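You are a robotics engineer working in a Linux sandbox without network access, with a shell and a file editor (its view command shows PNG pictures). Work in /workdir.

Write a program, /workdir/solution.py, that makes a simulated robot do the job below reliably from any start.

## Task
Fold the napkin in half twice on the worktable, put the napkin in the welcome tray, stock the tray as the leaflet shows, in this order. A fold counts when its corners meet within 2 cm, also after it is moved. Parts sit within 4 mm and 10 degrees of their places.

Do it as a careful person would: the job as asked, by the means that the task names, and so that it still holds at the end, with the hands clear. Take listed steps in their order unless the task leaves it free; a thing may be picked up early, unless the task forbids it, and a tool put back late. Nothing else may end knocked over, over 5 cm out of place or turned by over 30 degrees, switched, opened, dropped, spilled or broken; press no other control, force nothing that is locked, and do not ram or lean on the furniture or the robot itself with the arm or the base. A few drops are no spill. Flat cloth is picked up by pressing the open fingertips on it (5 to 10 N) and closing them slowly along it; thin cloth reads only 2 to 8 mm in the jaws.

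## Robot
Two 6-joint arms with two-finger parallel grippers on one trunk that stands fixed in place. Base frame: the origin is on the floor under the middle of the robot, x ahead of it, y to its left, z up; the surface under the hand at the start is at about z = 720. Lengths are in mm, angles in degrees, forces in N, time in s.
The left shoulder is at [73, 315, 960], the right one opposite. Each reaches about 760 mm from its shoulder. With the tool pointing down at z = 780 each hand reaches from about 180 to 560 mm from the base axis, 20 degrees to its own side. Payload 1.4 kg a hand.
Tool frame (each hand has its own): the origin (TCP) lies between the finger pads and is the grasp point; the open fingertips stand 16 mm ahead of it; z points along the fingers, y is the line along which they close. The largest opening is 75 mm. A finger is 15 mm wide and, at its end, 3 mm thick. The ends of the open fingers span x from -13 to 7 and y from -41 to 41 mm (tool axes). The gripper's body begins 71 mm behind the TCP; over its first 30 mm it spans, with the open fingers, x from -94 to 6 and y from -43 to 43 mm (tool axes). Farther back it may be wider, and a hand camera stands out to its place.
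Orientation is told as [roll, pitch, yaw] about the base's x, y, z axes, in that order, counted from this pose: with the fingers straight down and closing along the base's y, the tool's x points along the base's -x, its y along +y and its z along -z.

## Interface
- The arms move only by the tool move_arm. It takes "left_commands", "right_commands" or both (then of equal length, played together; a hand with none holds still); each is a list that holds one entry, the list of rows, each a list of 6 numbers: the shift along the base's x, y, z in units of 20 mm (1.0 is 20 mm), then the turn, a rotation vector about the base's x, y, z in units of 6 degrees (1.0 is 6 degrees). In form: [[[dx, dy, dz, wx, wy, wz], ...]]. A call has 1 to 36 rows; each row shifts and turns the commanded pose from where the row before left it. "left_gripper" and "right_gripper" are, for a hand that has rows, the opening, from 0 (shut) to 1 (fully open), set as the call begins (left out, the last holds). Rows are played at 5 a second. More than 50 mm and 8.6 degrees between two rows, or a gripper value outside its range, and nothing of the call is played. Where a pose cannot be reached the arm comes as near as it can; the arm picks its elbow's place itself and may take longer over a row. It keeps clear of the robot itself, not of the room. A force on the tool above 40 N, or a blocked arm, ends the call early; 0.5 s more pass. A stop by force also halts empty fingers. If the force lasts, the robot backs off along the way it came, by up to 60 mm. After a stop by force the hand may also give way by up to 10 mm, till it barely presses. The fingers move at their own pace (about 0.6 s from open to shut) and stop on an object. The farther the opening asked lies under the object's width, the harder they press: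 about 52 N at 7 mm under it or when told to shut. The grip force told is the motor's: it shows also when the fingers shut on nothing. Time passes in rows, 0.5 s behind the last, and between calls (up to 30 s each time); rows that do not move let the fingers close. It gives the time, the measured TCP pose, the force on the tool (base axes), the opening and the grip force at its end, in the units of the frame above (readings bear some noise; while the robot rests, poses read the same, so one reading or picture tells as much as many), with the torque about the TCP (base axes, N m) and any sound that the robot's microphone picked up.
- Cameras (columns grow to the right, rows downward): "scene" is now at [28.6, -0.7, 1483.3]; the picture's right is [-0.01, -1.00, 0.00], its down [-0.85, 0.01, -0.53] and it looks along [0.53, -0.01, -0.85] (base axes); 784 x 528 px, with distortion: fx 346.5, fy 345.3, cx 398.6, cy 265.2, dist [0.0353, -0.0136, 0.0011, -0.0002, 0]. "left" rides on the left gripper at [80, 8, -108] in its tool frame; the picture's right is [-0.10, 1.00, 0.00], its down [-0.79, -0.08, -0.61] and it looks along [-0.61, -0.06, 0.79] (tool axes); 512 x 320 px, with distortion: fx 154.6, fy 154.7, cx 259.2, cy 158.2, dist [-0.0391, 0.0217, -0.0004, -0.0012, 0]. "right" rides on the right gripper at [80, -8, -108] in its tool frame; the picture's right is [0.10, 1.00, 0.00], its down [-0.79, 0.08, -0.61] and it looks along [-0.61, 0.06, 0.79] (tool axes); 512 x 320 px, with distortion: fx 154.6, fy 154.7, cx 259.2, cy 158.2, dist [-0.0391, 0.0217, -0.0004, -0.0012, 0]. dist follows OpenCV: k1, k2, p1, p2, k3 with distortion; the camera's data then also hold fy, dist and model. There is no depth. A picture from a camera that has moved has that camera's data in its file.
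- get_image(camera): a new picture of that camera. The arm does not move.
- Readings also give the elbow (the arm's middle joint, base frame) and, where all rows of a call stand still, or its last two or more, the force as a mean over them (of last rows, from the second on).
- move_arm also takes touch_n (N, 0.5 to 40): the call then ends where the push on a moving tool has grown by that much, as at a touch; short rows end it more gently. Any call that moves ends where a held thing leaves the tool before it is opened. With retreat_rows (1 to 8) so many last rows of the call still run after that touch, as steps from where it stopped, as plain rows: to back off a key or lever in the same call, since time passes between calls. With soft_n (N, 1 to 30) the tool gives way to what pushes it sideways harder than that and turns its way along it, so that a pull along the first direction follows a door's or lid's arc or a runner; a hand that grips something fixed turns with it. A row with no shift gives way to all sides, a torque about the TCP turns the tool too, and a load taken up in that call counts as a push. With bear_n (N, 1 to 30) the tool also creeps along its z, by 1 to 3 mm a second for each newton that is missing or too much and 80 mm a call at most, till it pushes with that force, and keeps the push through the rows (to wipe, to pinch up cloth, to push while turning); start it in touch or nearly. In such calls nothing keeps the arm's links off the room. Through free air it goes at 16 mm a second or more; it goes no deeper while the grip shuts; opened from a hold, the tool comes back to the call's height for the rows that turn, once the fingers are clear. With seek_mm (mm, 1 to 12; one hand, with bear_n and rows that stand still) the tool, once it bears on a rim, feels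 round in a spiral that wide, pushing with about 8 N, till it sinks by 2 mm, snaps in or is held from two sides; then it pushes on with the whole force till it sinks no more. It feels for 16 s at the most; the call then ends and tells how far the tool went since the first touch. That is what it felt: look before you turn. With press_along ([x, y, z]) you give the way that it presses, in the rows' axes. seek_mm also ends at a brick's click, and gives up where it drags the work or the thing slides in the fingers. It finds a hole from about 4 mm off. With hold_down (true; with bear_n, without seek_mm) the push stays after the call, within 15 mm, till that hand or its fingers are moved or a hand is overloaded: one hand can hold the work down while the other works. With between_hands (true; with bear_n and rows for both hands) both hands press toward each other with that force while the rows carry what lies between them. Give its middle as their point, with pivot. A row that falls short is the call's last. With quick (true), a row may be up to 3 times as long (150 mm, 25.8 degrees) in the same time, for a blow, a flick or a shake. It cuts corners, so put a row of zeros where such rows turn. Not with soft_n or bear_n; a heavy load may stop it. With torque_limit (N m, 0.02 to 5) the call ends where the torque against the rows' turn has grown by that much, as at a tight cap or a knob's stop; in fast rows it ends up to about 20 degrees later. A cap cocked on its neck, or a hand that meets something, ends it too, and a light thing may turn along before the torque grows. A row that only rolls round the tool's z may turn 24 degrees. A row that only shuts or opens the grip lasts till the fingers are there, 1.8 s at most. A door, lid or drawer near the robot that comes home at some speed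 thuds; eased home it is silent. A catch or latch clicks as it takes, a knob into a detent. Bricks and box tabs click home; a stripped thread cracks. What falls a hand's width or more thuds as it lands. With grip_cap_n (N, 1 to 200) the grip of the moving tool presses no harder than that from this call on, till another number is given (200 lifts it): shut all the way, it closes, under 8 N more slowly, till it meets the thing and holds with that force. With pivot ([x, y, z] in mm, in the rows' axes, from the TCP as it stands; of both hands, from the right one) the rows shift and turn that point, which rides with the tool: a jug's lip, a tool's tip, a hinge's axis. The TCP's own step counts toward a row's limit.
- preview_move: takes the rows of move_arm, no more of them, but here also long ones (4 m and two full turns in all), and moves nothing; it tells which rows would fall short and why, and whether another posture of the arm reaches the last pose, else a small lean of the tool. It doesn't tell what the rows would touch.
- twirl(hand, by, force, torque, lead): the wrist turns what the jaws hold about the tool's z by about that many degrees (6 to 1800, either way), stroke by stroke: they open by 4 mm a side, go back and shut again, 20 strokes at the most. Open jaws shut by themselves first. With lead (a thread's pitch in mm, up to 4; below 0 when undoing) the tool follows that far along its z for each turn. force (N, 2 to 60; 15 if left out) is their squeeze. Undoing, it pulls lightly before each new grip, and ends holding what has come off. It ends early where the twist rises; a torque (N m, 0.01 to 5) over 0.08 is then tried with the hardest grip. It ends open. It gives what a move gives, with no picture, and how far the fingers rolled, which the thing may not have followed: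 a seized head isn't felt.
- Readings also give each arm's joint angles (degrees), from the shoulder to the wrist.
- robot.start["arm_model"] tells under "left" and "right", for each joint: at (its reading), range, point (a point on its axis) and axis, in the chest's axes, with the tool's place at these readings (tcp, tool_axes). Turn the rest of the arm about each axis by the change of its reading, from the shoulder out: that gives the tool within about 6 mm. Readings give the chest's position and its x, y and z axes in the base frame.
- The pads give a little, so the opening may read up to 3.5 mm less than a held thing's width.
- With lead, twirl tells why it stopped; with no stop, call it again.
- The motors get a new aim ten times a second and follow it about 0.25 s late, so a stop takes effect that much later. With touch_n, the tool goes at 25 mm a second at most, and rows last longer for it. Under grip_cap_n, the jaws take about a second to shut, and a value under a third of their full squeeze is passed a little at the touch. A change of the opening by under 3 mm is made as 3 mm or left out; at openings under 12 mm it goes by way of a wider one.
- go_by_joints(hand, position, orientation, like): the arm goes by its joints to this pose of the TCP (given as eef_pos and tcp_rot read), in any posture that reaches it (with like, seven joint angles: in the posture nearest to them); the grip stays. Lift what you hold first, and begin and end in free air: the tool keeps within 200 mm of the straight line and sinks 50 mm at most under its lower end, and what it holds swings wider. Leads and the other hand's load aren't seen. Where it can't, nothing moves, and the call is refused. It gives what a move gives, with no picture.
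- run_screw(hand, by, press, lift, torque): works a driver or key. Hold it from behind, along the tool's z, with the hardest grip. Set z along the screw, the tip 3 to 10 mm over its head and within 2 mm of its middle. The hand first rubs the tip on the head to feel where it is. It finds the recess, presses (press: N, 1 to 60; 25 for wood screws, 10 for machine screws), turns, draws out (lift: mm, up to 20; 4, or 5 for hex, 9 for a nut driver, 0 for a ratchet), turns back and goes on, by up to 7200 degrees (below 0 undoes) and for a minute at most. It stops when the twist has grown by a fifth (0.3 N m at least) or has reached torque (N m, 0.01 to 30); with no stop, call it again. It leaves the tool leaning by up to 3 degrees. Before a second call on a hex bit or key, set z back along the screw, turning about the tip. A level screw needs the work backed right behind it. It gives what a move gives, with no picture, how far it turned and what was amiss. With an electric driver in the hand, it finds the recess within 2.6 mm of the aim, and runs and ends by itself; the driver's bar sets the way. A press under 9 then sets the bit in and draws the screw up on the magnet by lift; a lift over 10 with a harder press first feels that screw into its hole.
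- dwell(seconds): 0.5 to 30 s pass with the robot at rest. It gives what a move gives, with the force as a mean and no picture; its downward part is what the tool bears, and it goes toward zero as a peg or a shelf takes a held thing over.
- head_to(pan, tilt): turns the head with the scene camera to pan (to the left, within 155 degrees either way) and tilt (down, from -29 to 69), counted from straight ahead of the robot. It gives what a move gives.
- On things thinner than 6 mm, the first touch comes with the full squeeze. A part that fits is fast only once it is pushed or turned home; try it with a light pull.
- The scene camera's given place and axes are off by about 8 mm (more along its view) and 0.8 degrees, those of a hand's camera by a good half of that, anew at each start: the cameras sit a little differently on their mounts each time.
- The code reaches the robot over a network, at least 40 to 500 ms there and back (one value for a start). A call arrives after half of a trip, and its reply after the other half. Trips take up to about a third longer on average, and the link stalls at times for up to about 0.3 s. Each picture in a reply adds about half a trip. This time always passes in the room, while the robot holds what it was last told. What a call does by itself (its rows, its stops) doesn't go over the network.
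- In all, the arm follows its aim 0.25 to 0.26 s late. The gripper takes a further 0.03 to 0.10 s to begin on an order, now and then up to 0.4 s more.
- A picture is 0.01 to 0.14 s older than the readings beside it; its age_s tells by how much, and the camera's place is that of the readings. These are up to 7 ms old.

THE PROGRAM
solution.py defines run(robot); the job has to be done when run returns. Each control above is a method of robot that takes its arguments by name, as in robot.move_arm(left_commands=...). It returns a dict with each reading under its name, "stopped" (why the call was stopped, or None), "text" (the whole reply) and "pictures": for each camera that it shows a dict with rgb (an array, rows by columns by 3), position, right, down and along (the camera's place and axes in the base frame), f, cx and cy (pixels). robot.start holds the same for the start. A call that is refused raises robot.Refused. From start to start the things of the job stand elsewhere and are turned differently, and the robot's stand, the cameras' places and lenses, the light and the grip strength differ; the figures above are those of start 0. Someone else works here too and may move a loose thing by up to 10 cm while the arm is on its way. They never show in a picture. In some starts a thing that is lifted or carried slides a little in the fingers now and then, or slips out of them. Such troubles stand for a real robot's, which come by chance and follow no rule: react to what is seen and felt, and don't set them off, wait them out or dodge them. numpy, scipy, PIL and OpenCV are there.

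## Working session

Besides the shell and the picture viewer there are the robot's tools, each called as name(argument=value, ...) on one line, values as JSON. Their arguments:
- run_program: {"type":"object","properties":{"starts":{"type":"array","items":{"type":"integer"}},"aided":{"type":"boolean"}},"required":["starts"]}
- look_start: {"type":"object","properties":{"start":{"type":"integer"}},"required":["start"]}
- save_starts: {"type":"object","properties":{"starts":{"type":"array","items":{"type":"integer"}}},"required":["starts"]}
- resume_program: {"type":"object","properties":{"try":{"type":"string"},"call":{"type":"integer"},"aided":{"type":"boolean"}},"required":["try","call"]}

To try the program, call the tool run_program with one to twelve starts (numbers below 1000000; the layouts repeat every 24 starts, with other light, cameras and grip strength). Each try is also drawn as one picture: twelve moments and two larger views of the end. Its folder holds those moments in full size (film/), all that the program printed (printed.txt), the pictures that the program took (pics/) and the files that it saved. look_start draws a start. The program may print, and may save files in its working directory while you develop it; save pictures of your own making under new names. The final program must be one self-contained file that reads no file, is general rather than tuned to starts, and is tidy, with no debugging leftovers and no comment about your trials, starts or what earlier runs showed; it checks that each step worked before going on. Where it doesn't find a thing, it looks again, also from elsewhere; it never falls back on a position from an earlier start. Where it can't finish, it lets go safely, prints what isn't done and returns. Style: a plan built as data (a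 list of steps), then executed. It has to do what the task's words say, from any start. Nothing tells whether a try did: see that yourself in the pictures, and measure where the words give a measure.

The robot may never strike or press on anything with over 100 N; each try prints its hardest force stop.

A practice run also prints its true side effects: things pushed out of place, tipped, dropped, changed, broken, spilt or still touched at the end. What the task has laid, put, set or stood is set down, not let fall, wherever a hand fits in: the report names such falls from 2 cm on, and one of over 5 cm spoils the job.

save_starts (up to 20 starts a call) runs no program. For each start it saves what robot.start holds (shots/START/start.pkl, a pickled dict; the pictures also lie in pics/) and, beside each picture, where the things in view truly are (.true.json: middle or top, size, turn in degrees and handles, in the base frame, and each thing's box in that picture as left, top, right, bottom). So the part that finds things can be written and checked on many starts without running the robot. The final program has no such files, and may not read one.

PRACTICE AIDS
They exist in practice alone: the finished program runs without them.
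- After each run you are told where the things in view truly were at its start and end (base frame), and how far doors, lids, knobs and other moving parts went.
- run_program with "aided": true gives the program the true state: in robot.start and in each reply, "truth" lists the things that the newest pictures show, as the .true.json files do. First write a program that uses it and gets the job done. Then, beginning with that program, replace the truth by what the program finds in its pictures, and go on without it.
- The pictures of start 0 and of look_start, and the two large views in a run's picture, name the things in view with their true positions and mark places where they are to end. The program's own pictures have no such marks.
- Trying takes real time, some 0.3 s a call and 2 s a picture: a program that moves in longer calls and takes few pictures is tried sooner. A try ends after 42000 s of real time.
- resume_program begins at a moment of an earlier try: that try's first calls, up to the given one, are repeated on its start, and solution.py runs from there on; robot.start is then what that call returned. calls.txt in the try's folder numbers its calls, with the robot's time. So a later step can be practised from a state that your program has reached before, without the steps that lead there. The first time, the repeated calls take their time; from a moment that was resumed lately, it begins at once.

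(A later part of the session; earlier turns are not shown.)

```bash
cd /workdir/dev; wc -l src/*; cat src/m_napkin.py
```

```text
   231 src/a_geometry.py
   163 src/b_table.py
   370 src/c_arms.py
    48 src/d_room.py
   292 src/e_models.py
   297 src/f_things.py
   173 src/g_cloth.py
   209 src/k_hands.py
   520 src/l_parts.py
   607 src/m_napkin.py
    81 src/z_job.py
  2991 total
# ---------------------------------------------------------------- handling the napkin

HALF = NAPKIN / 2
DRAG_HEIGHT = 14.0
SWIVEL_PRESS = 10.0
MOST_HANDLINGS = 110


@dataclass
class Pinch:
    """Where the fingertips meet the cloth, and the hand's yaw, opening and lean there.

    An `exact` pinch lies on a border between two stripes, by which the hand's picture guides it.
    """
    point: np.ndarray
    yaw: float
    opening: float = 50.0
    lean: float = 0.0
    cost: float = 0.0
    press: float = 8.0
    squeeze: float = 60.0
    exact: bool = False

    @property
    def pose(self):
        return by_nib(self.point, tool(self.yaw, self.lean))


@dataclass
class Lay:
    """A planned lift of the napkin through the stops of `rise`, and its way down through the points of `slope`.

    A stop gives, for each hand, the point of its nib and its orientation. `across` points from the right hand to the left.
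    """
    pinches: dict
    rise: list
    across: np.ndarray
    widest: float
    slope: list
    rolls: tuple = (0,) * 12

    def stop(self, middle, span, roll=0.0):
        return {arm: (middle + arm.side * span / 2 * self.across, turn(np.radians(roll) * Y) @ R) for arm, (_, R) in self.rise[-1].items()}

    def descent(self, span):
        return [self.stop(point, span, roll) for point, roll in zip(self.slope, self.rolls)]


class ClothWork(Worker):
    """Pinching, hanging and laying cloth."""

    grips = failures = ()
    handlings = 0

    def see_cloth(self):
        self.observe()
        self.free = ~hidden(1e6 * Z, self.table, self.things()) & ~grow(hidden(1e6 * Z, self.table, [self.tray.hull]), 4)
        return first([self.cloth], 'the napkin is not seen')

    def is_free(self, middle, way, long, wide, spare=4):
        d = (self.table.points[::3, ::3] - middle) @ np.array([way, np.cross(Z, way)]).T
        inside = (np.abs(d) < [long / 2, wide / 2]).all(-1)
        return (inside & ~self.free[::3, ::3]).sum() < spare

    def pinch_options(self, arm, wish, spread, leans):
        """Pinches like the wished one that an arm can make with both fingertips on the table, each with the arm's shape."""
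        options, out = [], bearing(wish.point - arm.chain.base)
        for change, flip in itertools.product(range(-spread, spread + 1, 10), (0, 180)):
            yaw, last = out + wrap(wish.yaw + change + flip - out), None
            for lean in sorted(leans, key=abs) if abs(yaw - out) < (90 if spread > 20 else 130) else []:
                if spread > 20 and last is not None and lean < last + 15:
                    continue
                cost = (change / (5 + spread / 4)) ** 2 + (lean / 35) ** 2 + (lean / 36) ** 6 + (abs(yaw - out) / 100) ** 4
                pinch = replace(wish, yaw=yaw, lean=lean, cost=cost)
                q = arm.joints(shifted(pinch.pose, -8 * Z), margin=9)
                if q is not None and clearance(arm.shape(q, wish.opening), self.solids()) > 5 and self.can_rise(arm, pinch.pose):
                    last = lean
                    options.append((pinch, arm.shape(q, wish.opening)))
        return options

    def can_rise(self, arm, pose):
        try:
            return all(self.leaned(arm, nib_of(pose) + by * Z, pose[1], 7.0) for by in (70, 170))
        except Trouble:
            return False

    def choose_pinches(self, wishes, spread, leans=range(-25, 41, 5)):
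        """The best pinches like the wished ones that the hands can make together."""
        if sum(arm.side * wish.point[1] for arm, wish in wishes.items()) < -40 and len(wishes) > 1:
            return None
        options = [self.pinch_options(arm, wish, spread, leans) for arm, wish in wishes.items()]
        best, least = None, np.inf
        for choice in sorted(itertools.product(*options), key=lambda c: sum(pinch.cost for pinch, _ in c)):
            pinches, shapes = zip(*choice)
            cost = sum(pinch.cost for pinch in pinches)
            if cost > least:
                break
            gap = gap_between(*shapes) if len(shapes) > 1 else np.inf
            cost += 0.2 * max(ARM_GAP + 12 - gap, 0)
            if gap > ARM_GAP and cost < least:
                best, least = dict(zip(wishes, pinches)), cost
        return best

    def holding(self, stop, margins=(11.0,)):
        """Poses for a stop, leaned as reach and room need it."""
        for margin, gap, least in itertools.product(margins, (ARM_GAP + 10, ARM_GAP), (-30, 10, 20, 30, 40)):
            try:
                poses = {arm: self.leaned(arm, point, R, margin, least, margin, 4.0) for arm, (point, R) in stop.items()}
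            except Trouble:
                continue
            if self.gap(poses, 5) > gap - 11 + margin:
                return poses
        raise Trouble('the hands cannot hold the napkin there')

    def carry(self, stops, **options):
        poses = [self.holding(stop, (11.0, 7.0, 3.0)) for stop in stops]
        self.body.move({arm: [p[arm] for p in poses] for arm in stops[0]}, **options)

    def approach(self, pinches):
        """Brings open fingertips to just above the cloth. Returns the poses in which they will touch it."""
        self.travel({arm: self.raised(arm, pinch.pose, 70) for arm, pinch in pinches.items()},
                    {arm: pinch.opening for arm, pinch in pinches.items()})
        for arm in pinches:
            self.look(arm)
        poses = {arm: self.leaned(arm, pinch.point, pinch.pose[1], 6.0) for arm, pinch in pinches.items()}
        self.hover(poses)
        return poses

    def hover(self, poses, move=True):
        over = {arm: shifted(pose, 12 * Z) for arm, pose in poses.items()}
        if move:
            self.body.move({arm: [pose] for arm, pose in over.items()}, pace=18)
        self.body.settle(over, within=1.2, rounds=3, degrees=1.0)

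    def off_border(self, arm, pinch):
        """How far beyond the border of an exact pinch the middle of the fingertips is, along their closing line."""
        across, tips = heading(pinch.yaw + 90), arm.pose[0] + arm.pose[1] @ TIP_APEXES.mean(0)
        phase = stripe_phase(self.glance(arm), arm.own_pixels(), at_height(tips, min(tips[2], TABLE_Z + 2)), across)
        return wrap(phase - math.copysign(CHECK / 4, self.cloth.phase(pinch.point, across)), CHECK)

    def press(self, pinches):
        """Presses open fingertips on the cloth, anew where they miss an exact pinch. Returns their poses."""
        poses = self.approach(pinches)

        def correct(arm, hovered, miss):
            across = heading(pinches[arm].yaw + 90)
            poses[arm] = shifted(poses[arm], ((hovered - poses[arm][0]) @ across - miss) * across)

        for arm in [arm for arm, pinch in pinches.items() if pinch.exact]:
            miss = self.off_border(arm, pinches[arm])
            HOOK('miss', 'hover', arm, pinches[arm], miss)
            correct(arm, arm.pose[0], miss)
            self.hover({arm: poses[arm]}, abs(miss) > 4)
        arms = list(pinches)
        for allowed in (1.2, 1.5, 1.8, 2.4, np.inf):
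            hovered = {arm: arm.pose[0] for arm in arms}
            self.body.move({arm: [shifted(poses[arm], -2 * Z)] for arm in arms}, pace=8, rest=3, pressing=True,
                           push={arm: -pinches[arm].press * (Z + 0.6 * flat(poses[arm][1][:, 2])) for arm in arms})
            misses = {arm: self.off_border(arm, pinches[arm]) for arm in arms if pinches[arm].exact}
            for arm, miss in misses.items():
                HOOK('miss', 'press', arm, pinches[arm], miss)
            arms = [arm for arm, miss in misses.items() if abs(miss) > allowed]
            if not arms:
                break
            for arm in arms:
                correct(arm, hovered[arm], misses[arm])
            self.body.move({arm: [shifted(arm.pose, 12 * Z)] for arm in arms}, pace=8)
            self.hover({arm: poses[arm] for arm in arms})
        return poses

    def pinch(self, pinches, lift=25.0):
        """Presses open fingertips on the cloth, shuts them and lifts. A light press takes the upper layer, a firm one all."""
        poses, like = self.press(pinches), next(iter(pinches.values()))
        HOOK('pressed', poses)
        for _ in range(2):
            if not self.body.grip({arm: 0 for arm in poses}, rows=int(4 + max(arm.opening for arm in poses) / 6), grip_cap_n=like.squeeze)['stopped']:
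                break
        HOOK('shut')
        self.body.move({arm: [self.raised(arm, pose, lift)] for arm, pose in poses.items()}, pace=15)
        HOOK('lifted')
        self.check_held(poses)

    @staticmethod
    def holds_cloth(arm):
        return 0.3 < arm.opening < 24 and arm.squeeze > 1

    def check_held(self, arms):
        if not all(map(self.holds_cloth, arms)):
            raise Trouble('the napkin is not in the fingers')

    def let_go(self, arms, opening=30):
        if arms:
            self.grips = [nib_of(arm.pose) for arm in arms]
            self.body.grip({arm: max(opening, arm.opening) for arm in arms}, rows=3)
            self.body.move({arm: [self.raised(arm, arm.pose, 35), self.raised(arm, shifted(arm.pose, 20 * arm.side * Y), 70)]
                            for arm in arms}, pace=20, rest=0)

    def stretch(self, lay):
        """Moves the hands apart till the cloth between them is taut. Returns how far apart they are."""
        def span():
            return (nib_of(self.left.pose) - nib_of(self.right.pose)) @ lay.across

        top = np.mean([point for point, _ in lay.rise[-1].values()], axis=0)
        while span() < lay.widest - 6:
            before, step = span(), min(lay.widest / 8, lay.widest - span())
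            self.carry([lay.stop(top, before + step)], pace=10, pressing=True)
            self.check_held(self.arms)
            if span() < before + 0.5 * step:
                break
        return span()

    def plan_lay(self, pinches, slope, across, widest=0.0, follow=None, rolls=(0,) * 12):
        """How to lift the napkin and draw it down a slope, with the hands abreast along `across`.

        The hands turn by the share `follow` of the cloth's turn; without it they turn as suits their reach.
        """
        middle = np.mean([pinch.point for pinch in pinches.values()], axis=0)
        top = at_height((middle + slope[0]) / 2, slope[0][2])
        line = sum(arm.side * (pinch.point - middle) for arm, pinch in pinches.items())
        spin = wrap(bearing(across) - bearing(line)) if widest else 0.0
        span = widest and np.clip(0.95 * norm(line), min(160, widest - 8), widest - 8)
        for share in (follow,) if follow else (1.0, 0.6, 0.2):
            rise = [{} for _ in range(4)]
            for arm, pinch in pinches.items():
                yaw, lean = pinch.yaw + share * spin, pinch.lean
                if not follow:
                    yaw, lean = -arm.side * share * np.clip(-arm.side * (pinch.yaw + spin), -35, 110), 0
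                for stop, t, up in zip(rise, (0.1, 0.4, 0.7, 1), (0.45, 0.75, 0.9, 1)):
                    aside = arm.side * (norm(line) + t * (span - norm(line))) / 2 * heading(bearing(line) + t * spin)
                    stop[arm] = (middle + (top - middle) * [t, t, up] + aside,
                                 tool(pinch.yaw + t * (yaw - pinch.yaw), pinch.lean + t * (lean - pinch.lean)))
            lay = Lay(pinches, rise, heading(bearing(line) + spin), widest, slope, rolls)
            try:
                for stop in [stop for apart in {span, widest} for stop in lay.descent(apart)[::-1] + [lay.stop(top, apart)]] + rise:
                    self.holding(stop)
                for a, b in itertools.pairwise(lay.descent(span)):
                    self.holding({arm: blend(a[arm], b[arm], 0.5) for arm in a}, (7.0,))
                return lay
            except Trouble:
                continue
        return None

    def lay(self, lay):
        """Takes hold of the napkin, hangs it and lays it down again."""
        HOOK('plan', lay.pinches)
        arms = list(lay.pinches)
        self.handlings += 1
        try:
            self.pinch(lay.pinches)
            self.carry(lay.rise, pace=28)
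            self.check_held(arms)
            span = self.stretch(lay) - lay.widest / 80 if lay.widest else 0
            self.carry(lay.descent(span)[:1], pace=22, rest=3, loaded=True)
            self.check_held(arms)
            HOOK('hang')
            self.carry(lay.descent(span)[1:], pace=18, loaded=True)
            HOOK('down')
            self.failures = ()
        except Trouble:
            self.failures += (lay.pinches,)
            self.sink([arm for arm in arms if self.holds_cloth(arm)])
            raise
        finally:
            self.let_go([arm for arm in arms if arm.opening < 20 or nib_of(arm.pose)[2] < TABLE_Z + 40])

    def sink(self, arms):
        """Takes hands that still hold cloth down to the middle of the free table, if they can get there."""
        try:
            if arms and max(nib_of(arm.pose)[2] for arm in arms) > TABLE_Z + 45:
                place, middle = self.free_places()[0], np.mean([nib_of(arm.pose) for arm in arms], axis=0)
                self.carry([{arm: (at_height(place + nib_of(arm.pose) - middle, z), arm.pose[1]) for arm in arms}
                            for z in (middle[2], TABLE_Z + 20)], pace=25, loaded=True)
        except Trouble:
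            pass

    def free_places(self):
        """Middles of free patches of table for the open napkin, the roomiest and handiest first."""
        wish, found = np.array([self.table.low[0] + 168, 0, TABLE_Z]), []
        taken = np.pad(~self.free, 1, constant_values=True).astype(np.float32)
        for spare in (120, 100, 80, 60, 40, 20, 0, -20, -40):
            cells = ((NAPKIN + np.array([spare, min(spare, 30)])) / CELL).astype(int)
            blocked = cv2.boxFilter(taken, -1, tuple(cells), normalize=False, borderType=cv2.BORDER_REPLICATE)[1:-1, 1:-1]
            places = self.table.points[blocked < 25]
            if len(places):
                cost = np.linalg.norm((places - wish) * [3, 1, 1], axis=1) - spare - min(spare, 40)
                found.append((cost.min(), places[cost.argmin()]))
        if not found:
            raise Trouble('there is no room for the napkin on the table')
        return [place for _, place in sorted(found, key=lambda f: f[0])]


class NapkinWork(ClothWork, PartWork):
    """Spreading and folding the napkin."""

    layers = 1
    open_corner = 0

    @property
    def leeway(self):
        """How much more the napkin's shape may be off once it has been handled very often."""
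        return max(self.handlings - 20, 0) / 10

    def long_slope(self, end, way, length):
        """A slope that starts as far back as there is room."""
        room = end[0] - max(self.table.low[0] - 45, 185) if way[0] > 0 else self.table.low[0] + 345 - end[0]
< truncated lines 319-376 >
... < MOST_HANDLINGS:
            try:
                self.lay(self.planned(functools.partial(self.spreads, cloth, stale), cloth.middle, 'the napkin offers no place to take it by'))
                self.layers = 1
            except Trouble as trouble:
                HOOK('trouble', trouble)
                self.handlings += 1
            cloth = self.see_cloth()
            if self.lies_open():
                return
            best, stale = (cloth.area, 0) if cloth.area > best + 2000 or stale > 3 else (best, stale + 1)
        raise Trouble('the napkin does not come to lie open')

    def planned(self, plans, place, complaint):
        """The first of the plans. If there is none, parts are taken away from a place till there is."""
        for _ in range(3):
            with contextlib.suppress(Trouble):
                return first(plans(), complaint)
            if not any(norm(part.middle - place) < 330 for part in self.loose):
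                break
            self.make_room(place)
            self.see_cloth()
        return first(plans(), complaint)

    def in_order(self, cloth):
        """The napkin's corners, counter-clockwise, with the side that was last held between the second and the third."""
        corners = cloth.corners()
        k = np.linalg.norm((corners + np.roll(corners, -1, axis=0)) / 2 - np.mean(self.grips or corners[:1], axis=0), axis=1).argmin()
        return np.roll(corners, 1 - k, axis=0)

    def measures(self):
        """The lengths of the napkin's sides and the bluntness of its corners, in order."""
        corners = self.in_order(self.cloth)
        return (np.linalg.norm(np.roll(corners, -1, axis=0) - corners, axis=1),
                np.linalg.norm(corners[:, None] - self.cloth.outline, axis=-1).min(1))

    def lies_open(self):
        if len(self.grips) < 2 or self.cloth.area < (0.9 - self.leeway / 200) * NAPKIN ** 2:
            return False
        (a, b, c, d), (sides, blunt) = self.in_order(self.cloth), self.measures()
        return (abs(unit(b - a + c - d)[0]) > 0.85 and abs(sides[3] - NAPKIN + 2) < 9 + self.leeway
                and min(sides[::2]) > NAPKIN - 23 - self.leeway and (blunt < np.add([14, 17, 17, 14], self.leeway)).all())

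    def is_strip(self):
        """Whether the napkin is folded in half with its corners together: else one layer would stand out."""
        sides, blunt = self.measures()
        return (np.abs(sides - [143, 287, 143, 289]) < np.add([7, 12, 7, 8], self.leeway)).all() and max(blunt[[0, 3]]) < 13 + self.leeway

    def is_packet(self):
        """Whether the napkin is folded twice with its corners together."""
        return (np.abs(self.measures()[0] - 143) < 11 + self.leeway).all()

    def lies_in_tray(self):
        inside = np.abs((self.cloth.outline - self.tray.bed) @ self.tray.axes)[:, :2] < BED_LONG / 2 + 3
        return inside.all() and (np.abs(self.cloth.sides() - 143) < 16 + self.leeway).all()

    def over_edge(self, end, hanging, dip):
        """The way for hanging cloth down in front of the table and then over the edge, which strokes it flat."""
        near = self.table.low[0]
        x = max(near - 55, 204)
        return [np.array([x, end[1], TABLE_Z + z]) for x, z in
                ((x, hanging + 45), (x, hanging - dip), (near + 25, 0.6 * (hanging - dip)), (end[0] - 40, 16), (end[0], 6))]

    def dips(self):
        """How far hanging cloth may be let down in front of the table."""
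        return (60, -15) if self.table.low[0] > 245 else (-15,)

    def abreast(self, wishes, leans):
        return self.choose_pinches(dict(zip(self.arms, sorted(wishes, key=lambda wish: -wish.point[1]))), 0, leans)

    def lanes(self, wide, long):
        """Middles of free lanes from the table's near edge: roomy ones near the robot's middle first."""
        x, found = self.table.low[0] + long / 2 + 8, []
        for spare, y in itertools.product((60, 30, 10, -10), sorted(range(-220, 221, 5), key=abs)):
            if all(abs(y - other) >= 20 for other in found) and self.is_free(np.array([x, y, TABLE_Z]), X, long, wide + spare):
                found.append(y)
        return found

    def folds(self, pinches, wide, ahead):
        """Lays that take cloth by its middle line, so that its halves hang side by side."""
        for dip, y, far in itertools.product(self.dips(), self.lanes(wide, ahead), (ahead, 175)) if pinches else ():
            way = self.over_edge(np.array([self.table.low[0] + far, y, TABLE_Z]), HALF - 10, dip)
            widest = norm(pinches[self.left].point - pinches[self.right].point) + 10
            for rolls in ((0, 0, 0, 20, 20), (30, 35, 30, 20, 20)):
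                yield self.plan_lay(pinches, way, Y, widest, 1.0, rolls)

    def swivels(self, middle, closed):
        """Ways for both hands to turn the strip under their fingertips, so that one end points at the robot."""
        choices = []
        for angle, way, x, y in itertools.product((60, 75, 90), (1, -1), range(165, 211, 15), range(-140, 141, 20)):
            place, spin = np.array([self.table.low[0] + x, y, TABLE_Z]), wrap(way * angle - bearing(closed))
            choices.append((norm(place - middle) + 3 * (90 - angle) + 0.5 * abs(spin) + 0.5 * abs(y) + x, place, spin, way))
        for spare, (_, place, spin, way) in itertools.product((12, -10, -30), sorted(choices, key=lambda choice: choice[0])):
            stops = [(middle + t * (place - middle), bearing(closed) + t * spin) for t in np.linspace(0, 1, 7)]
            stops[-1] = place, stops[-1][1] + 5 * np.sign(spin)
            if all(self.is_free(point, heading(yaw), HALF + spare, NAPKIN + spare) for point, yaw in stops[:1:-1]):
                across = HALF / 2 * heading(bearing(closed) + spin)
                if self.abreast(self.across_strip(place + across, place - across), range(20, 46, 5)):
                    yield self.presses(stops)

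    def presses(self, stops):
        """The hands' ways for moving the strip through stops of its middle and its heading."""
        ways = {}
        for arm in self.arms:
            points = [point + arm.side * (95 + 0.5 * k) * heading(yaw + 90) for k, (point, yaw) in enumerate(stops)]
            start = bearing(points[3] - arm.chain.base) - stops[3][1]
            for lean in (0, 10, 20, 30, 40):
                way = [Pinch(point, start + yaw, 20, lean) for point, (_, yaw) in zip(points, stops)]
                if all(self.can_press(arm, pinch) for pinch in way[::-1]):
                    ways[arm] = way
                    break
            else:
                return None
        apart = all(self.gap({arm: way[k].pose for arm, way in ways.items()}, 20) > ARM_GAP for k in range(len(stops)))
        return ways if apart else None

    def can_press(self, arm, pinch):
        q = arm.joints(shifted(pinch.pose, -8 * Z), margin=9)
        return q is not None and clearance(arm.shape(q, pinch.opening), self.solids()) > 5

    def swivel(self):
        cloth, (a, b, c, d) = self.cloth, self.in_order(self.cloth)
        ways = self.planned(functools.partial(self.swivels, cloth.middle, np.cross(unit(c - b + d - a), Z)), cloth.middle,
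                            'there is no room to turn the napkin')
        self.handlings += 1
        HOOK('plan', {arm: way[0] for arm, way in ways.items()})
        poses = self.approach({arm: way[0] for arm, way in ways.items()})
        self.body.move({arm: [pose] for arm, pose in poses.items()}, pace=8, rest=3, push=dict.fromkeys(ways, -SWIVEL_PRESS * Z), pressing=True)
        self.body.move({arm: [pinch.pose for pinch in way[1:]] for arm, way in ways.items()}, pace=14, bear=-SWIVEL_PRESS * Z)
        self.let_go(self.arms, 20)
        way = ways[self.left]
        self.grips = [np.mean(self.grips, axis=0) + turn(np.radians(way[-1].yaw - way[0].yaw) * Z) @ ((b + c) / 2 - cloth.middle)]

    def fold_once(self):
        a, b, c, d = self.in_order(self.cloth)
        ends = self.cloth.on_border([a + HALF * unit(b - a), d + HALF * unit(c - d)], unit(b - a + c - d))
        HOOK('ends', ends)
        along = unit(ends[1] - ends[0])
        wishes = [Pinch(end + 17 * way, bearing(along), 44, exact=True) for end, way in zip(ends, (along, -along))]
        self.lay(self.planned(lambda: (lay for least in (10, 20, -25) for lay in self.folds(self.abreast(wishes, range(least, 41, 5)), NAPKIN, 235)),
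                              self.cloth.middle, 'there is no room to fold the napkin'))
        self.layers = 2

    @staticmethod
    def across_strip(closed, free):
        """Pinches that raise both layers of the strip between a point of its closed edge and one of its hems."""
        across = unit(free - closed)
        return [Pinch(closed + 14 * across, bearing(across), 44, press=10, exact=True),
                Pinch(free - 16 * across, bearing(across), 72, press=20, exact=True)]

    def fold_again(self):
        a, b, c, d = self.in_order(self.cloth)
        closed, free = self.cloth.on_border([(b + c) / 2, (a + d) / 2], unit(c - b + d - a))
        HOOK('note', ('snap', [round(norm(p - q), 1) for p, q in zip((closed, free), [(b + c) / 2, (a + d) / 2])]))
        self.lay(self.planned(lambda: self.folds(self.abreast(self.across_strip(closed, free), range(20, 46, 5)), HALF, 210),
                              self.cloth.middle, 'there is no room to fold the napkin again'))
        self.layers, self.open_corner = 4, 3 if free[1] > closed[1] else 0

    def inside_corners(self, cloth, by):
        """The point that lies so far inside the stack of the four corners."""
        corner = self.in_order(cloth)[self.open_corner]
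        return corner + by * unit(cloth.middle - corner)

    def pat(self):
        """Presses the stack of corners flat."""
        point = self.inside_corners(self.cloth, 12)
        pinches = first((self.choose_pinches({arm: Pinch(point, 0, 8)}, 80) for arm in sorted(self.arms, key=lambda arm: -arm.side * point[1])),
                        'no hand reaches the corners')
        HOOK('plan', pinches)
        for arm, pose in self.approach({arm: replace(pinch, point=point + 15 * Z) for arm, pinch in pinches.items()}).items():
            self.body.move({arm: [shifted(pose, -12 * Z)]}, pace=6, rest=3, push={arm: -10 * Z}, pressing=True)
            self.body.call('dwell', seconds=2)
            self.body.move({arm: [self.raised(arm, pose, 45)]}, pace=12)

    def unfold_strip(self, cloth):
        """Takes the upper layer by its hem and draws the napkin out again."""
        a, b, c, d = self.in_order(cloth)
        inward = unit(b - a + c - d)
        for ends in sorted([(a, d), (d, a)], key=lambda ends: -ends[0][1]):
            along = unit(ends[1] - ends[0])
            side = np.sign(np.cross(along, inward)[2]) * -1
            pinches = self.choose_pinches({arm: Pinch(end + 24 * way + 28 * inward, bearing(along), 36)
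                                           for arm, end, way in zip(self.arms, ends, (along, -along))}, 20)
            for place in self.free_places()[:3] if pinches else []:
                yield self.plan_lay(pinches, self.long_slope(place + side * (HALF - 8) * X, side * X, NAPKIN - 14), Y, NAPKIN - 8)

    def unfold_packet(self, cloth):
        """Takes the upper layer near its corner and hangs the napkin from there."""
        for by, arm in itertools.product((46, 60, 75, 100), sorted(self.arms, key=lambda arm: -arm.side * cloth.middle[1])):
            point = self.inside_corners(cloth, by)
            wishes = {arm: Pinch(at_height(point, min(self.tray.floor(point), BED_Z) + 3), 0, 34)}
            pinches, way = self.is_new(wishes) and self.choose_pinches(wishes, 80), heading(45 * arm.side)
            for place in self.free_places()[:3] if pinches else []:
                yield self.plan_lay(pinches, self.long_slope(place + 160 * way, way, 1.2 * NAPKIN), Y)

    def drag_way(self, pinch, middle, tray, way):
        """The stops that draw the folded napkin over the rim, so that it enters the tray along `way`."""
        start, end = pinch.point, tray.bed + 52 * way
        knee = tray.bed - min(190, 0.6 * norm(flat(tray.bed - start))) * way
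        t = np.linspace(0, 1, 60)[:, None]
        curve = (1 - t) ** 3 * start + 3 * t * (1 - t) * knee + t ** 3 * end
        marks = np.r_[0, np.cumsum(np.linalg.norm(np.diff(curve, axis=0), axis=1))]
        stops, behind, yaw = [], middle, pinch.yaw
        for last, point in itertools.pairwise(resampled(curve, marks, np.linspace(0, marks[-1], int(marks[-1] / 30) + 2))):
            yaw += wrap(bearing(point - behind) - bearing(last - behind))
            behind = point - unit(flat(point - behind)) * 1.3 * norm(start - middle)
            stops.append((at_height(point, np.interp(tray.hull.distance(at_height(point, TABLE_Z)), [25, 90], [RIM_Z + 14, TABLE_Z + DRAG_HEIGHT])), yaw))
        return stops + [(at_height(end + 6 * way, BED_Z + 8), yaw)]

    def put_in_tray(self):
        """Takes the folded napkin by the middle of its last fold and draws it into the tray."""
        arm, cloth, tray, (a, b, c, d) = self.right, self.cloth, self.tray, self.in_order(self.cloth)
        along = unit(c - b)
        inward = np.cross(Z, along)
        wish = Pinch((b + c) / 2 + 8 * inward, bearing(along), 48, press=12, squeeze=8)
        choices = []
        for (pinch, _), k in itertools.product(self.pinch_options(arm, wish, 10, range(0, 41, 5)), range(4)):
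            way = heading(tray.yaw + 90 * k)
            veer = abs(wrap(bearing(way) - bearing(tray.bed - pinch.point)))
            if veer < 75:
                choices.append((pinch.cost + (veer / 40) ** 2 + (wrap(bearing(way) - bearing(-inward)) / 70) ** 2, pinch, way))
        for _, pinch, way in sorted(choices, key=lambda choice: choice[0]):
            stops = self.drag_way(pinch, cloth.middle, tray, way)
            for follow, roll in itertools.product((1.0, 0.7), (20, 0)):
                plan = [{arm: (point, turn(np.radians(roll) * max(0, (i + 4 - len(stops)) / 3) * np.cross(Z, way))
                               @ tool(pinch.yaw + follow * (yaw - pinch.yaw), pinch.lean * max(1 - i / 4, 0)))}
                        for i, (point, yaw) in enumerate(stops)]
                try:
                    for stop in plan:
                        self.holding(stop, (7.0,))
                except Trouble:
                    continue
                HOOK('plan', {arm: pinch})
                HOOK('note', ('drag', round(bearing(way)), follow, roll, round(stops[-1][1] - pinch.yaw)))
                try:
                    self.pinch({arm: pinch}, DRAG_HEIGHT)
                    self.carry(plan[:len(plan) // 3], pace=14, loaded=True)
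                    HOOK('hang')
                    self.carry(plan[len(plan) // 3:], pace=14, loaded=True)
                    HOOK('down')
                finally:
                    self.let_go([arm], 26)
                return
        raise Trouble('the tray is out of reach')
```

```bash
cd /workdir/dev; cat src/z_job.py; cat p_lab9.py; cat hl.py
```

```text
# ---------------------------------------------------------------- the job


@dataclass
class Step:
    """A step of the job. `shape` tells whether the napkin looks as it should after it; if not, the napkin is begun anew."""
    text: str
    work: callable
    arguments: tuple = ()
    shape: callable = None


class Job(NapkinWork):
    """Carries out a plan."""

    def napkin_step(self, step, before):
        """Tells whether a step on the napkin worked. It is tried again while the napkin keeps the shape from the step before."""
        for _ in range(3):
            grips = self.grips
            try:
                step.work(self)
            except Trouble as trouble:
                HOOK('trouble', trouble)
                self.grips = grips
                self.handlings += 1
                self.see_cloth()
                if before.shape and before.shape(self):
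                    continue
                return False
            self.see_cloth()
            HOOK('did', step, step.shape(self))
            return step.shape(self)
        return False

    def carry_out(self, plan):
        """Does the steps in their order. `done` counts those that hold."""
        self.done = 0
        while self.done < len(plan):
            step = plan[self.done]
            if step.shape is None:
                step.work(self, *step.arguments)
            elif not self.napkin_step(step, plan[self.done - 1]):
                self.done = next(k for k, other in enumerate(plan) if other.shape)
                if self.handlings >= MOST_HANDLINGS:
                    raise Trouble('the corners of the napkin do not come together')
                continue
            self.done += 1

    def withdraw(self):
        """Lets go of what the hands hold and takes them away."""
        for action in (*(functools.partial(self.rid_of, arm) for arm in self.arms), self.park):
                action()


# The pocket of each part, in the order of the leaflet.
STOCK = [(FLASK, 0), (CRANBERRY, 1), (APRICOT, 2), (HONEY, 3), (HEART, 6), (BELL, 5), (CUP, 4), (CUP, 7)]
PLAN = [Step('find the things on the table', Job.survey, ([kind for kind, _ in STOCK],)),
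        Step('spread the napkin', Job.spread, shape=Job.lies_open),
        Step('fold the napkin in half', Job.fold_once, shape=Job.is_strip),
        Step('turn the napkin', Job.swivel, shape=Job.is_strip),
        Step('fold the napkin in half again', Job.fold_again, shape=Job.is_packet),
        Step('flatten the corners of the napkin', Job.pat, shape=Job.is_packet),
        Step('put the napkin in the tray', Job.put_in_tray, shape=Job.lies_in_tray),
        *(Step(f'set the {kind.name} in pocket {pocket + 1}', Job.stock, (kind, pocket)) for kind, pocket in STOCK),
        Step('check the tray', Job.check_stock)]


def run(robot):
    job = Job(robot)
    try:
        job.carry_out(PLAN)
    except Exception as trouble:
        HOOK('trouble', trouble)
        job.withdraw()
        print(f'Stopped: {trouble}. Not done:', '; '.join(step.text for step in PLAN[job.done:]))
    else:
        print('The napkin is folded twice and lies in the stocked tray.')


HOOK=lambda *a: None
import sys; sys.path.insert(0,'/workdir/dev')
from hl import *
LIMIT=2700
def late(): return time.time()-STATE['t0']>LIMIT
class Late(BaseException): pass
def heap_away(w):
    c=w.see_cloth(); A=w.right
    Q=w.choose_pinches({A:Pinch(c.middle,0,70,press=6)},80); w.pinch(Q,60)
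    R=A.pose[1]; bed=w.tray.bed-25*w.tray.axes[:,1]
    w.carry([{A:(at_height(nib_of(A.pose),900),R)},{A:(at_height(bed,900),R)},{A:(at_height(bed,750),R)}],pace=30,loaded=True); w.let_go([A],70)
def parts(w):
    w.survey([k for k,_ in STOCK])
    try: heap_away(w)
    except Trouble as e: log('heap',e)
    for k,p in STOCK:
        store(w,f'before{p}')
        try: w.stock(k,p)
        except Trouble as e: log('FAIL',k.name,e)
    w.check_stock()
def napkin(w):
    plan=PLAN[:7]
    while True:
        w.carry_out(plan); log('NAPKIN DONE',nap_state()); w.handlings=0; plan=PLAN[1:7]
        if time.time()-STATE['t0']>LIMIT-500: return
class Lab(Job):
    def observe(s):
        if late(): raise Late
        super().observe()
    def is_packet(s): return (np.abs(s.measures()[0]-143)<19).all()
for st in PLAN:
    if st.shape is Job.is_packet: st.shape=Lab.is_packet
def go(robot,mode):
    w=Lab(robot); part_hooks(w,nap_hooks(w))
    try: mode(w)
    except Late: log('LATE')
@guarded
def run(robot): go(robot,parts if startno()//24%2 else napkin)
"""logging for the real flow: truth is used for the logs alone"""
from hs import *
import hs
KN={'schnapps flask':FLASK,'cranberry jam jar':CRANBERRY,'apricot jam jar':APRICOT,'little honey jar':HONEY,'pewter cup':CUP,'souvenir cow bell':BELL,'wooden heart':HEART}
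OFF=np.zeros(3)
def tpart(kind,near):
    T=[t for t in STATE['truth'] or [] if KN.get(t['name']) is kind and 'centre' in t]
    return min(T,key=lambda t:norm(t['centre']+OFF-near)) if T else None
def perr(p):
    t=tpart(p.kind,p.middle)
    if not t: return '?'
    return f"{p.middle-t['centre']-OFF} tilt {np.degrees(np.arccos(clamp(p.pose[1][2,2]))):.0f}/{t['tilt']}"
def toff(kind,pocket,near):
    t=tpart(kind,near); y=truth('welcome tray')
    if not(t and y): return '?'
    T=Tray(np.array(y['centre'],float),y['yaw']); s=Tray.seat(T.rack,pocket)[0]
    return f"{np.array(t['centre'])-s-kind.height/2*Z} tilt {t['tilt']}"+(f" yaw {wrap(t['yaw']-y['yaw'],180):.0f}" if kind.slab else '')
def part_hooks(w,other=None):
    def hook(tag,*a):
        if tag=='sight':
            p,s,v=a; log('SIGHT',p.kind.name,'err',perr(s),'moved',s.middle-p.middle,f'score {s.score:.0f} fit {s.fit:.2f}'); STATE['pics'][-1].update(parts=[s],what='sight')
        elif tag=='atpick':
            arm,pick,mv=a; STATE['mv']=mv; log('PICK',arm.name,mv.hold.kind.name,'ypl',ypl(pick.pose[1]),'w',mv.hold.width,'pad',mv.hold.pad[2],'open',pick.opening,f'cost {mv.cost:.1f}','err',arm.pose[0]-pick.pose[0],'goal',mv.goal.pocket,mv.goal.pose[0])
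        elif tag=='inhand':
            h,foot,fit,v,pose,hand=a; p=replace(h,foot=foot).part_at(pose)
            log('  inhand',f'fit {fit:.2f}','shift',foot[0]-h.foot[0],'turn',np.degrees(turn_of(foot[1]@h.foot[1].T)),'err',perr(p))
            if STATE['pics'][-1]['view'] is not v: keep(v,'glance',pose=pose)
            STATE['pics'][-1].update(parts=[p],what='inhand',hold=h,hand=hand,tool=pose)
        elif tag=='level': log('  level',a[0])
        elif tag=='rack':
            r,fit,v,b=a; log('  rack',f'fit {fit:.2f}',r[0]-w.tray.rack[0],np.degrees(turn_of(r[1]@w.tray.axes.T))); STATE['pics'][-1]['view'] is v and STATE['pics'][-1].update(rack=r,seated=dict(w.seated))
        elif tag=='off': mv=STATE['mv']; log('  OFF',a[0],'true',toff(mv.hold.kind,mv.goal.pocket,a[1].pose[0]))
        elif tag in('down','over','rim') and len(a)>1:
            f=unit(flat(-a[1][1]@a[0].camera.p)); d=a[0].pose[0]-a[1][0]; log('  '+tag.upper(),np.array([d@f,d@np.cross(Z,f),d[2]]),'F',a[0].force)
        elif tag=='set': log('  SET',a[0].hold.part_at(a[0].pose).pose[0]-a[1][0],'F',a[0].force)
        elif tag=='kept': log('  KEPT',round(angle_between(a[0].foot[1],a[1].foot[1])),a[1].foot[0]-a[0].foot[0])
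        elif tag=='inpocket':
            s,seat,v,pocket=a; keep(v,'glance',what='seated',parts=[s],seat=seat,pocket=pocket,hand=w.right.own_pixels(),seated=dict(w.seated)); R=seat[1].T@s.pose[1]
            log('INPOCKET',s.kind.name,sits_in(s,seat),s.pose[0]-seat[0],f'tilt {np.degrees(np.arccos(clamp(R[2,2]))):.0f} yaw {wrap(bearing(R[:,0]),180):.0f} fit {s.fit:.2f} score {s.score:.0f} true',toff(s.kind,pocket,s.middle))
        elif tag=='seated': log('SEATED',a[0].name); dump()
        elif tag=='final': p,k=a; log('FINAL',p.kind.name,f'{p.fit:.2f} {p.score:.0f}',toff(p.kind,k,p.middle))
        elif tag=='trouble': log('TROUBLE',a[0],[l.split('in ')[-1] for l in traceback.format_exc().split('\n') if 'File' in l][-4:]); dump()
        elif other: other(tag,*a)
    sol.HOOK=hook
_obs=Worker.observe
def obs(s):
    t0=time.process_time(); _obs(s); T=[t for t in STATE['truth'] or [] if t['name']=='worktable']
    if T: OFF[:2]=(s.table.low+s.table.high)/2-T[0]['top'][:2]
    y=truth('welcome tray'); STATE['pics'][-1].update(parts=list(map(replace,s.loose)),cloth=s.cloth,tray=s.tray)
    bad=[f'{p.kind.name[:5]} {p.score:.0f} {perr(p)}' for p in s.loose if p.score<SURE or not tpart(p.kind,p.middle) or norm(p.middle-tpart(p.kind,p.middle)['centre']-OFF)>8] if y else [f'{p.kind.name[:5]} {p.score:.0f} {p.middle}' for p in s.loose if p.score<SURE]
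    log(f'OBSERVE cpu {time.process_time()-t0:.1f}',*([ 'tray',(s.tray.centre-y['centre']-OFF)[:2],round(wrap(s.tray.yaw-y['yaw']),1),y['centre'][:2],y['yaw']] if y else []),*bad)
Worker.observe=obs
hs.nap=lambda *a:None
def store(w,name):
    r=w.body.robot; w.body.robot=w.body.last=None; pickle.dump((w.__dict__,OFF),open(name+'.pkl','wb')); w.body.robot=r; log('SAVED',name,'after call',STATE['n'])
def restored(cls,robot,path):
    w=cls.__new__(cls); w.__dict__,OFF[:]=pickle.load(open(path,'rb')); w.body.robot=robot; return w
Kind.__reduce__=lambda k:(kind_named,(k.name,))
def kind_named(n): return [k for k in KN.values() if k.name==n][0]

def nap_state():
    t=truth('napkin')
    if not t or 'own_corners' not in t: return '?'
    oc=OC(); xy=max(norm((a-b)[:2]) for a in oc for b in oc)
    return f"gaps {gaps()} xy {xy:.0f} z {(oc[:,2]-720).round().astype(int).tolist()}"
def nap_hooks(w):
    def hook(tag,*a):
        if tag=='plan':
            STATE['P']=a[0]; [p for p in STATE['pics'] if p['tag']=='scene'][-1].update(pinches=list(a[0].values())); log('PLAN',w.handlings,[(x.name[0],p.point.round(),round(p.yaw),p.lean) for x,p in a[0].items()])
        elif tag=='note': log('NOTE',a[0])
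        elif tag=='stripes': STATE['stripes']=a
        elif tag=='miss':
            when,arm,pinch,miss=a; amp,patch,v=STATE['stripes']; keep(v,'stripes',what=when,patch=patch,miss=miss,pose=arm.pose,pinch=pinch,opening=arm.opening); d=nib_of(arm.pose)-pinch.point
            log(f'  MISS {when} {arm.name} op {pinch.opening} {miss:.1f} amp {amp:.2f} believed {d@heading(pinch.yaw+90):.1f} along {d@heading(pinch.yaw):.1f} z {d[2]:.1f} roll {np.degrees(arm.pose[1][2,1]):.1f}')
        elif tag in('shut','lifted') and any(p.exact for p in STATE.get('P',{}).values()): log('  ',tag,*[f'{x.name[0]} open {x.opening}' for x in STATE['P']])
        elif tag=='did':
            STATE['pics'][-1].update(what=a[0].work.__name__,ok=a[1]); log('DID',a[0].work.__name__,a[1],nap_state()); dump()
    return hook
_see=ClothWork.see_cloth
def see_cloth(s):
    c=_see(s); STATE['pics'][-1].update(grips=list(s.grips),layers=s.layers,open_corner=s.open_corner,seen=True)
    try: m=s.measures(); log('CLOTH',f'area {c.area/NAPKIN**2:.2f} sides',m[0].round(),'blunt',m[1].round(),nap_state())
    except Exception as e: log('CLOTH',e)
    return c
ClothWork.see_cloth=see_cloth
```

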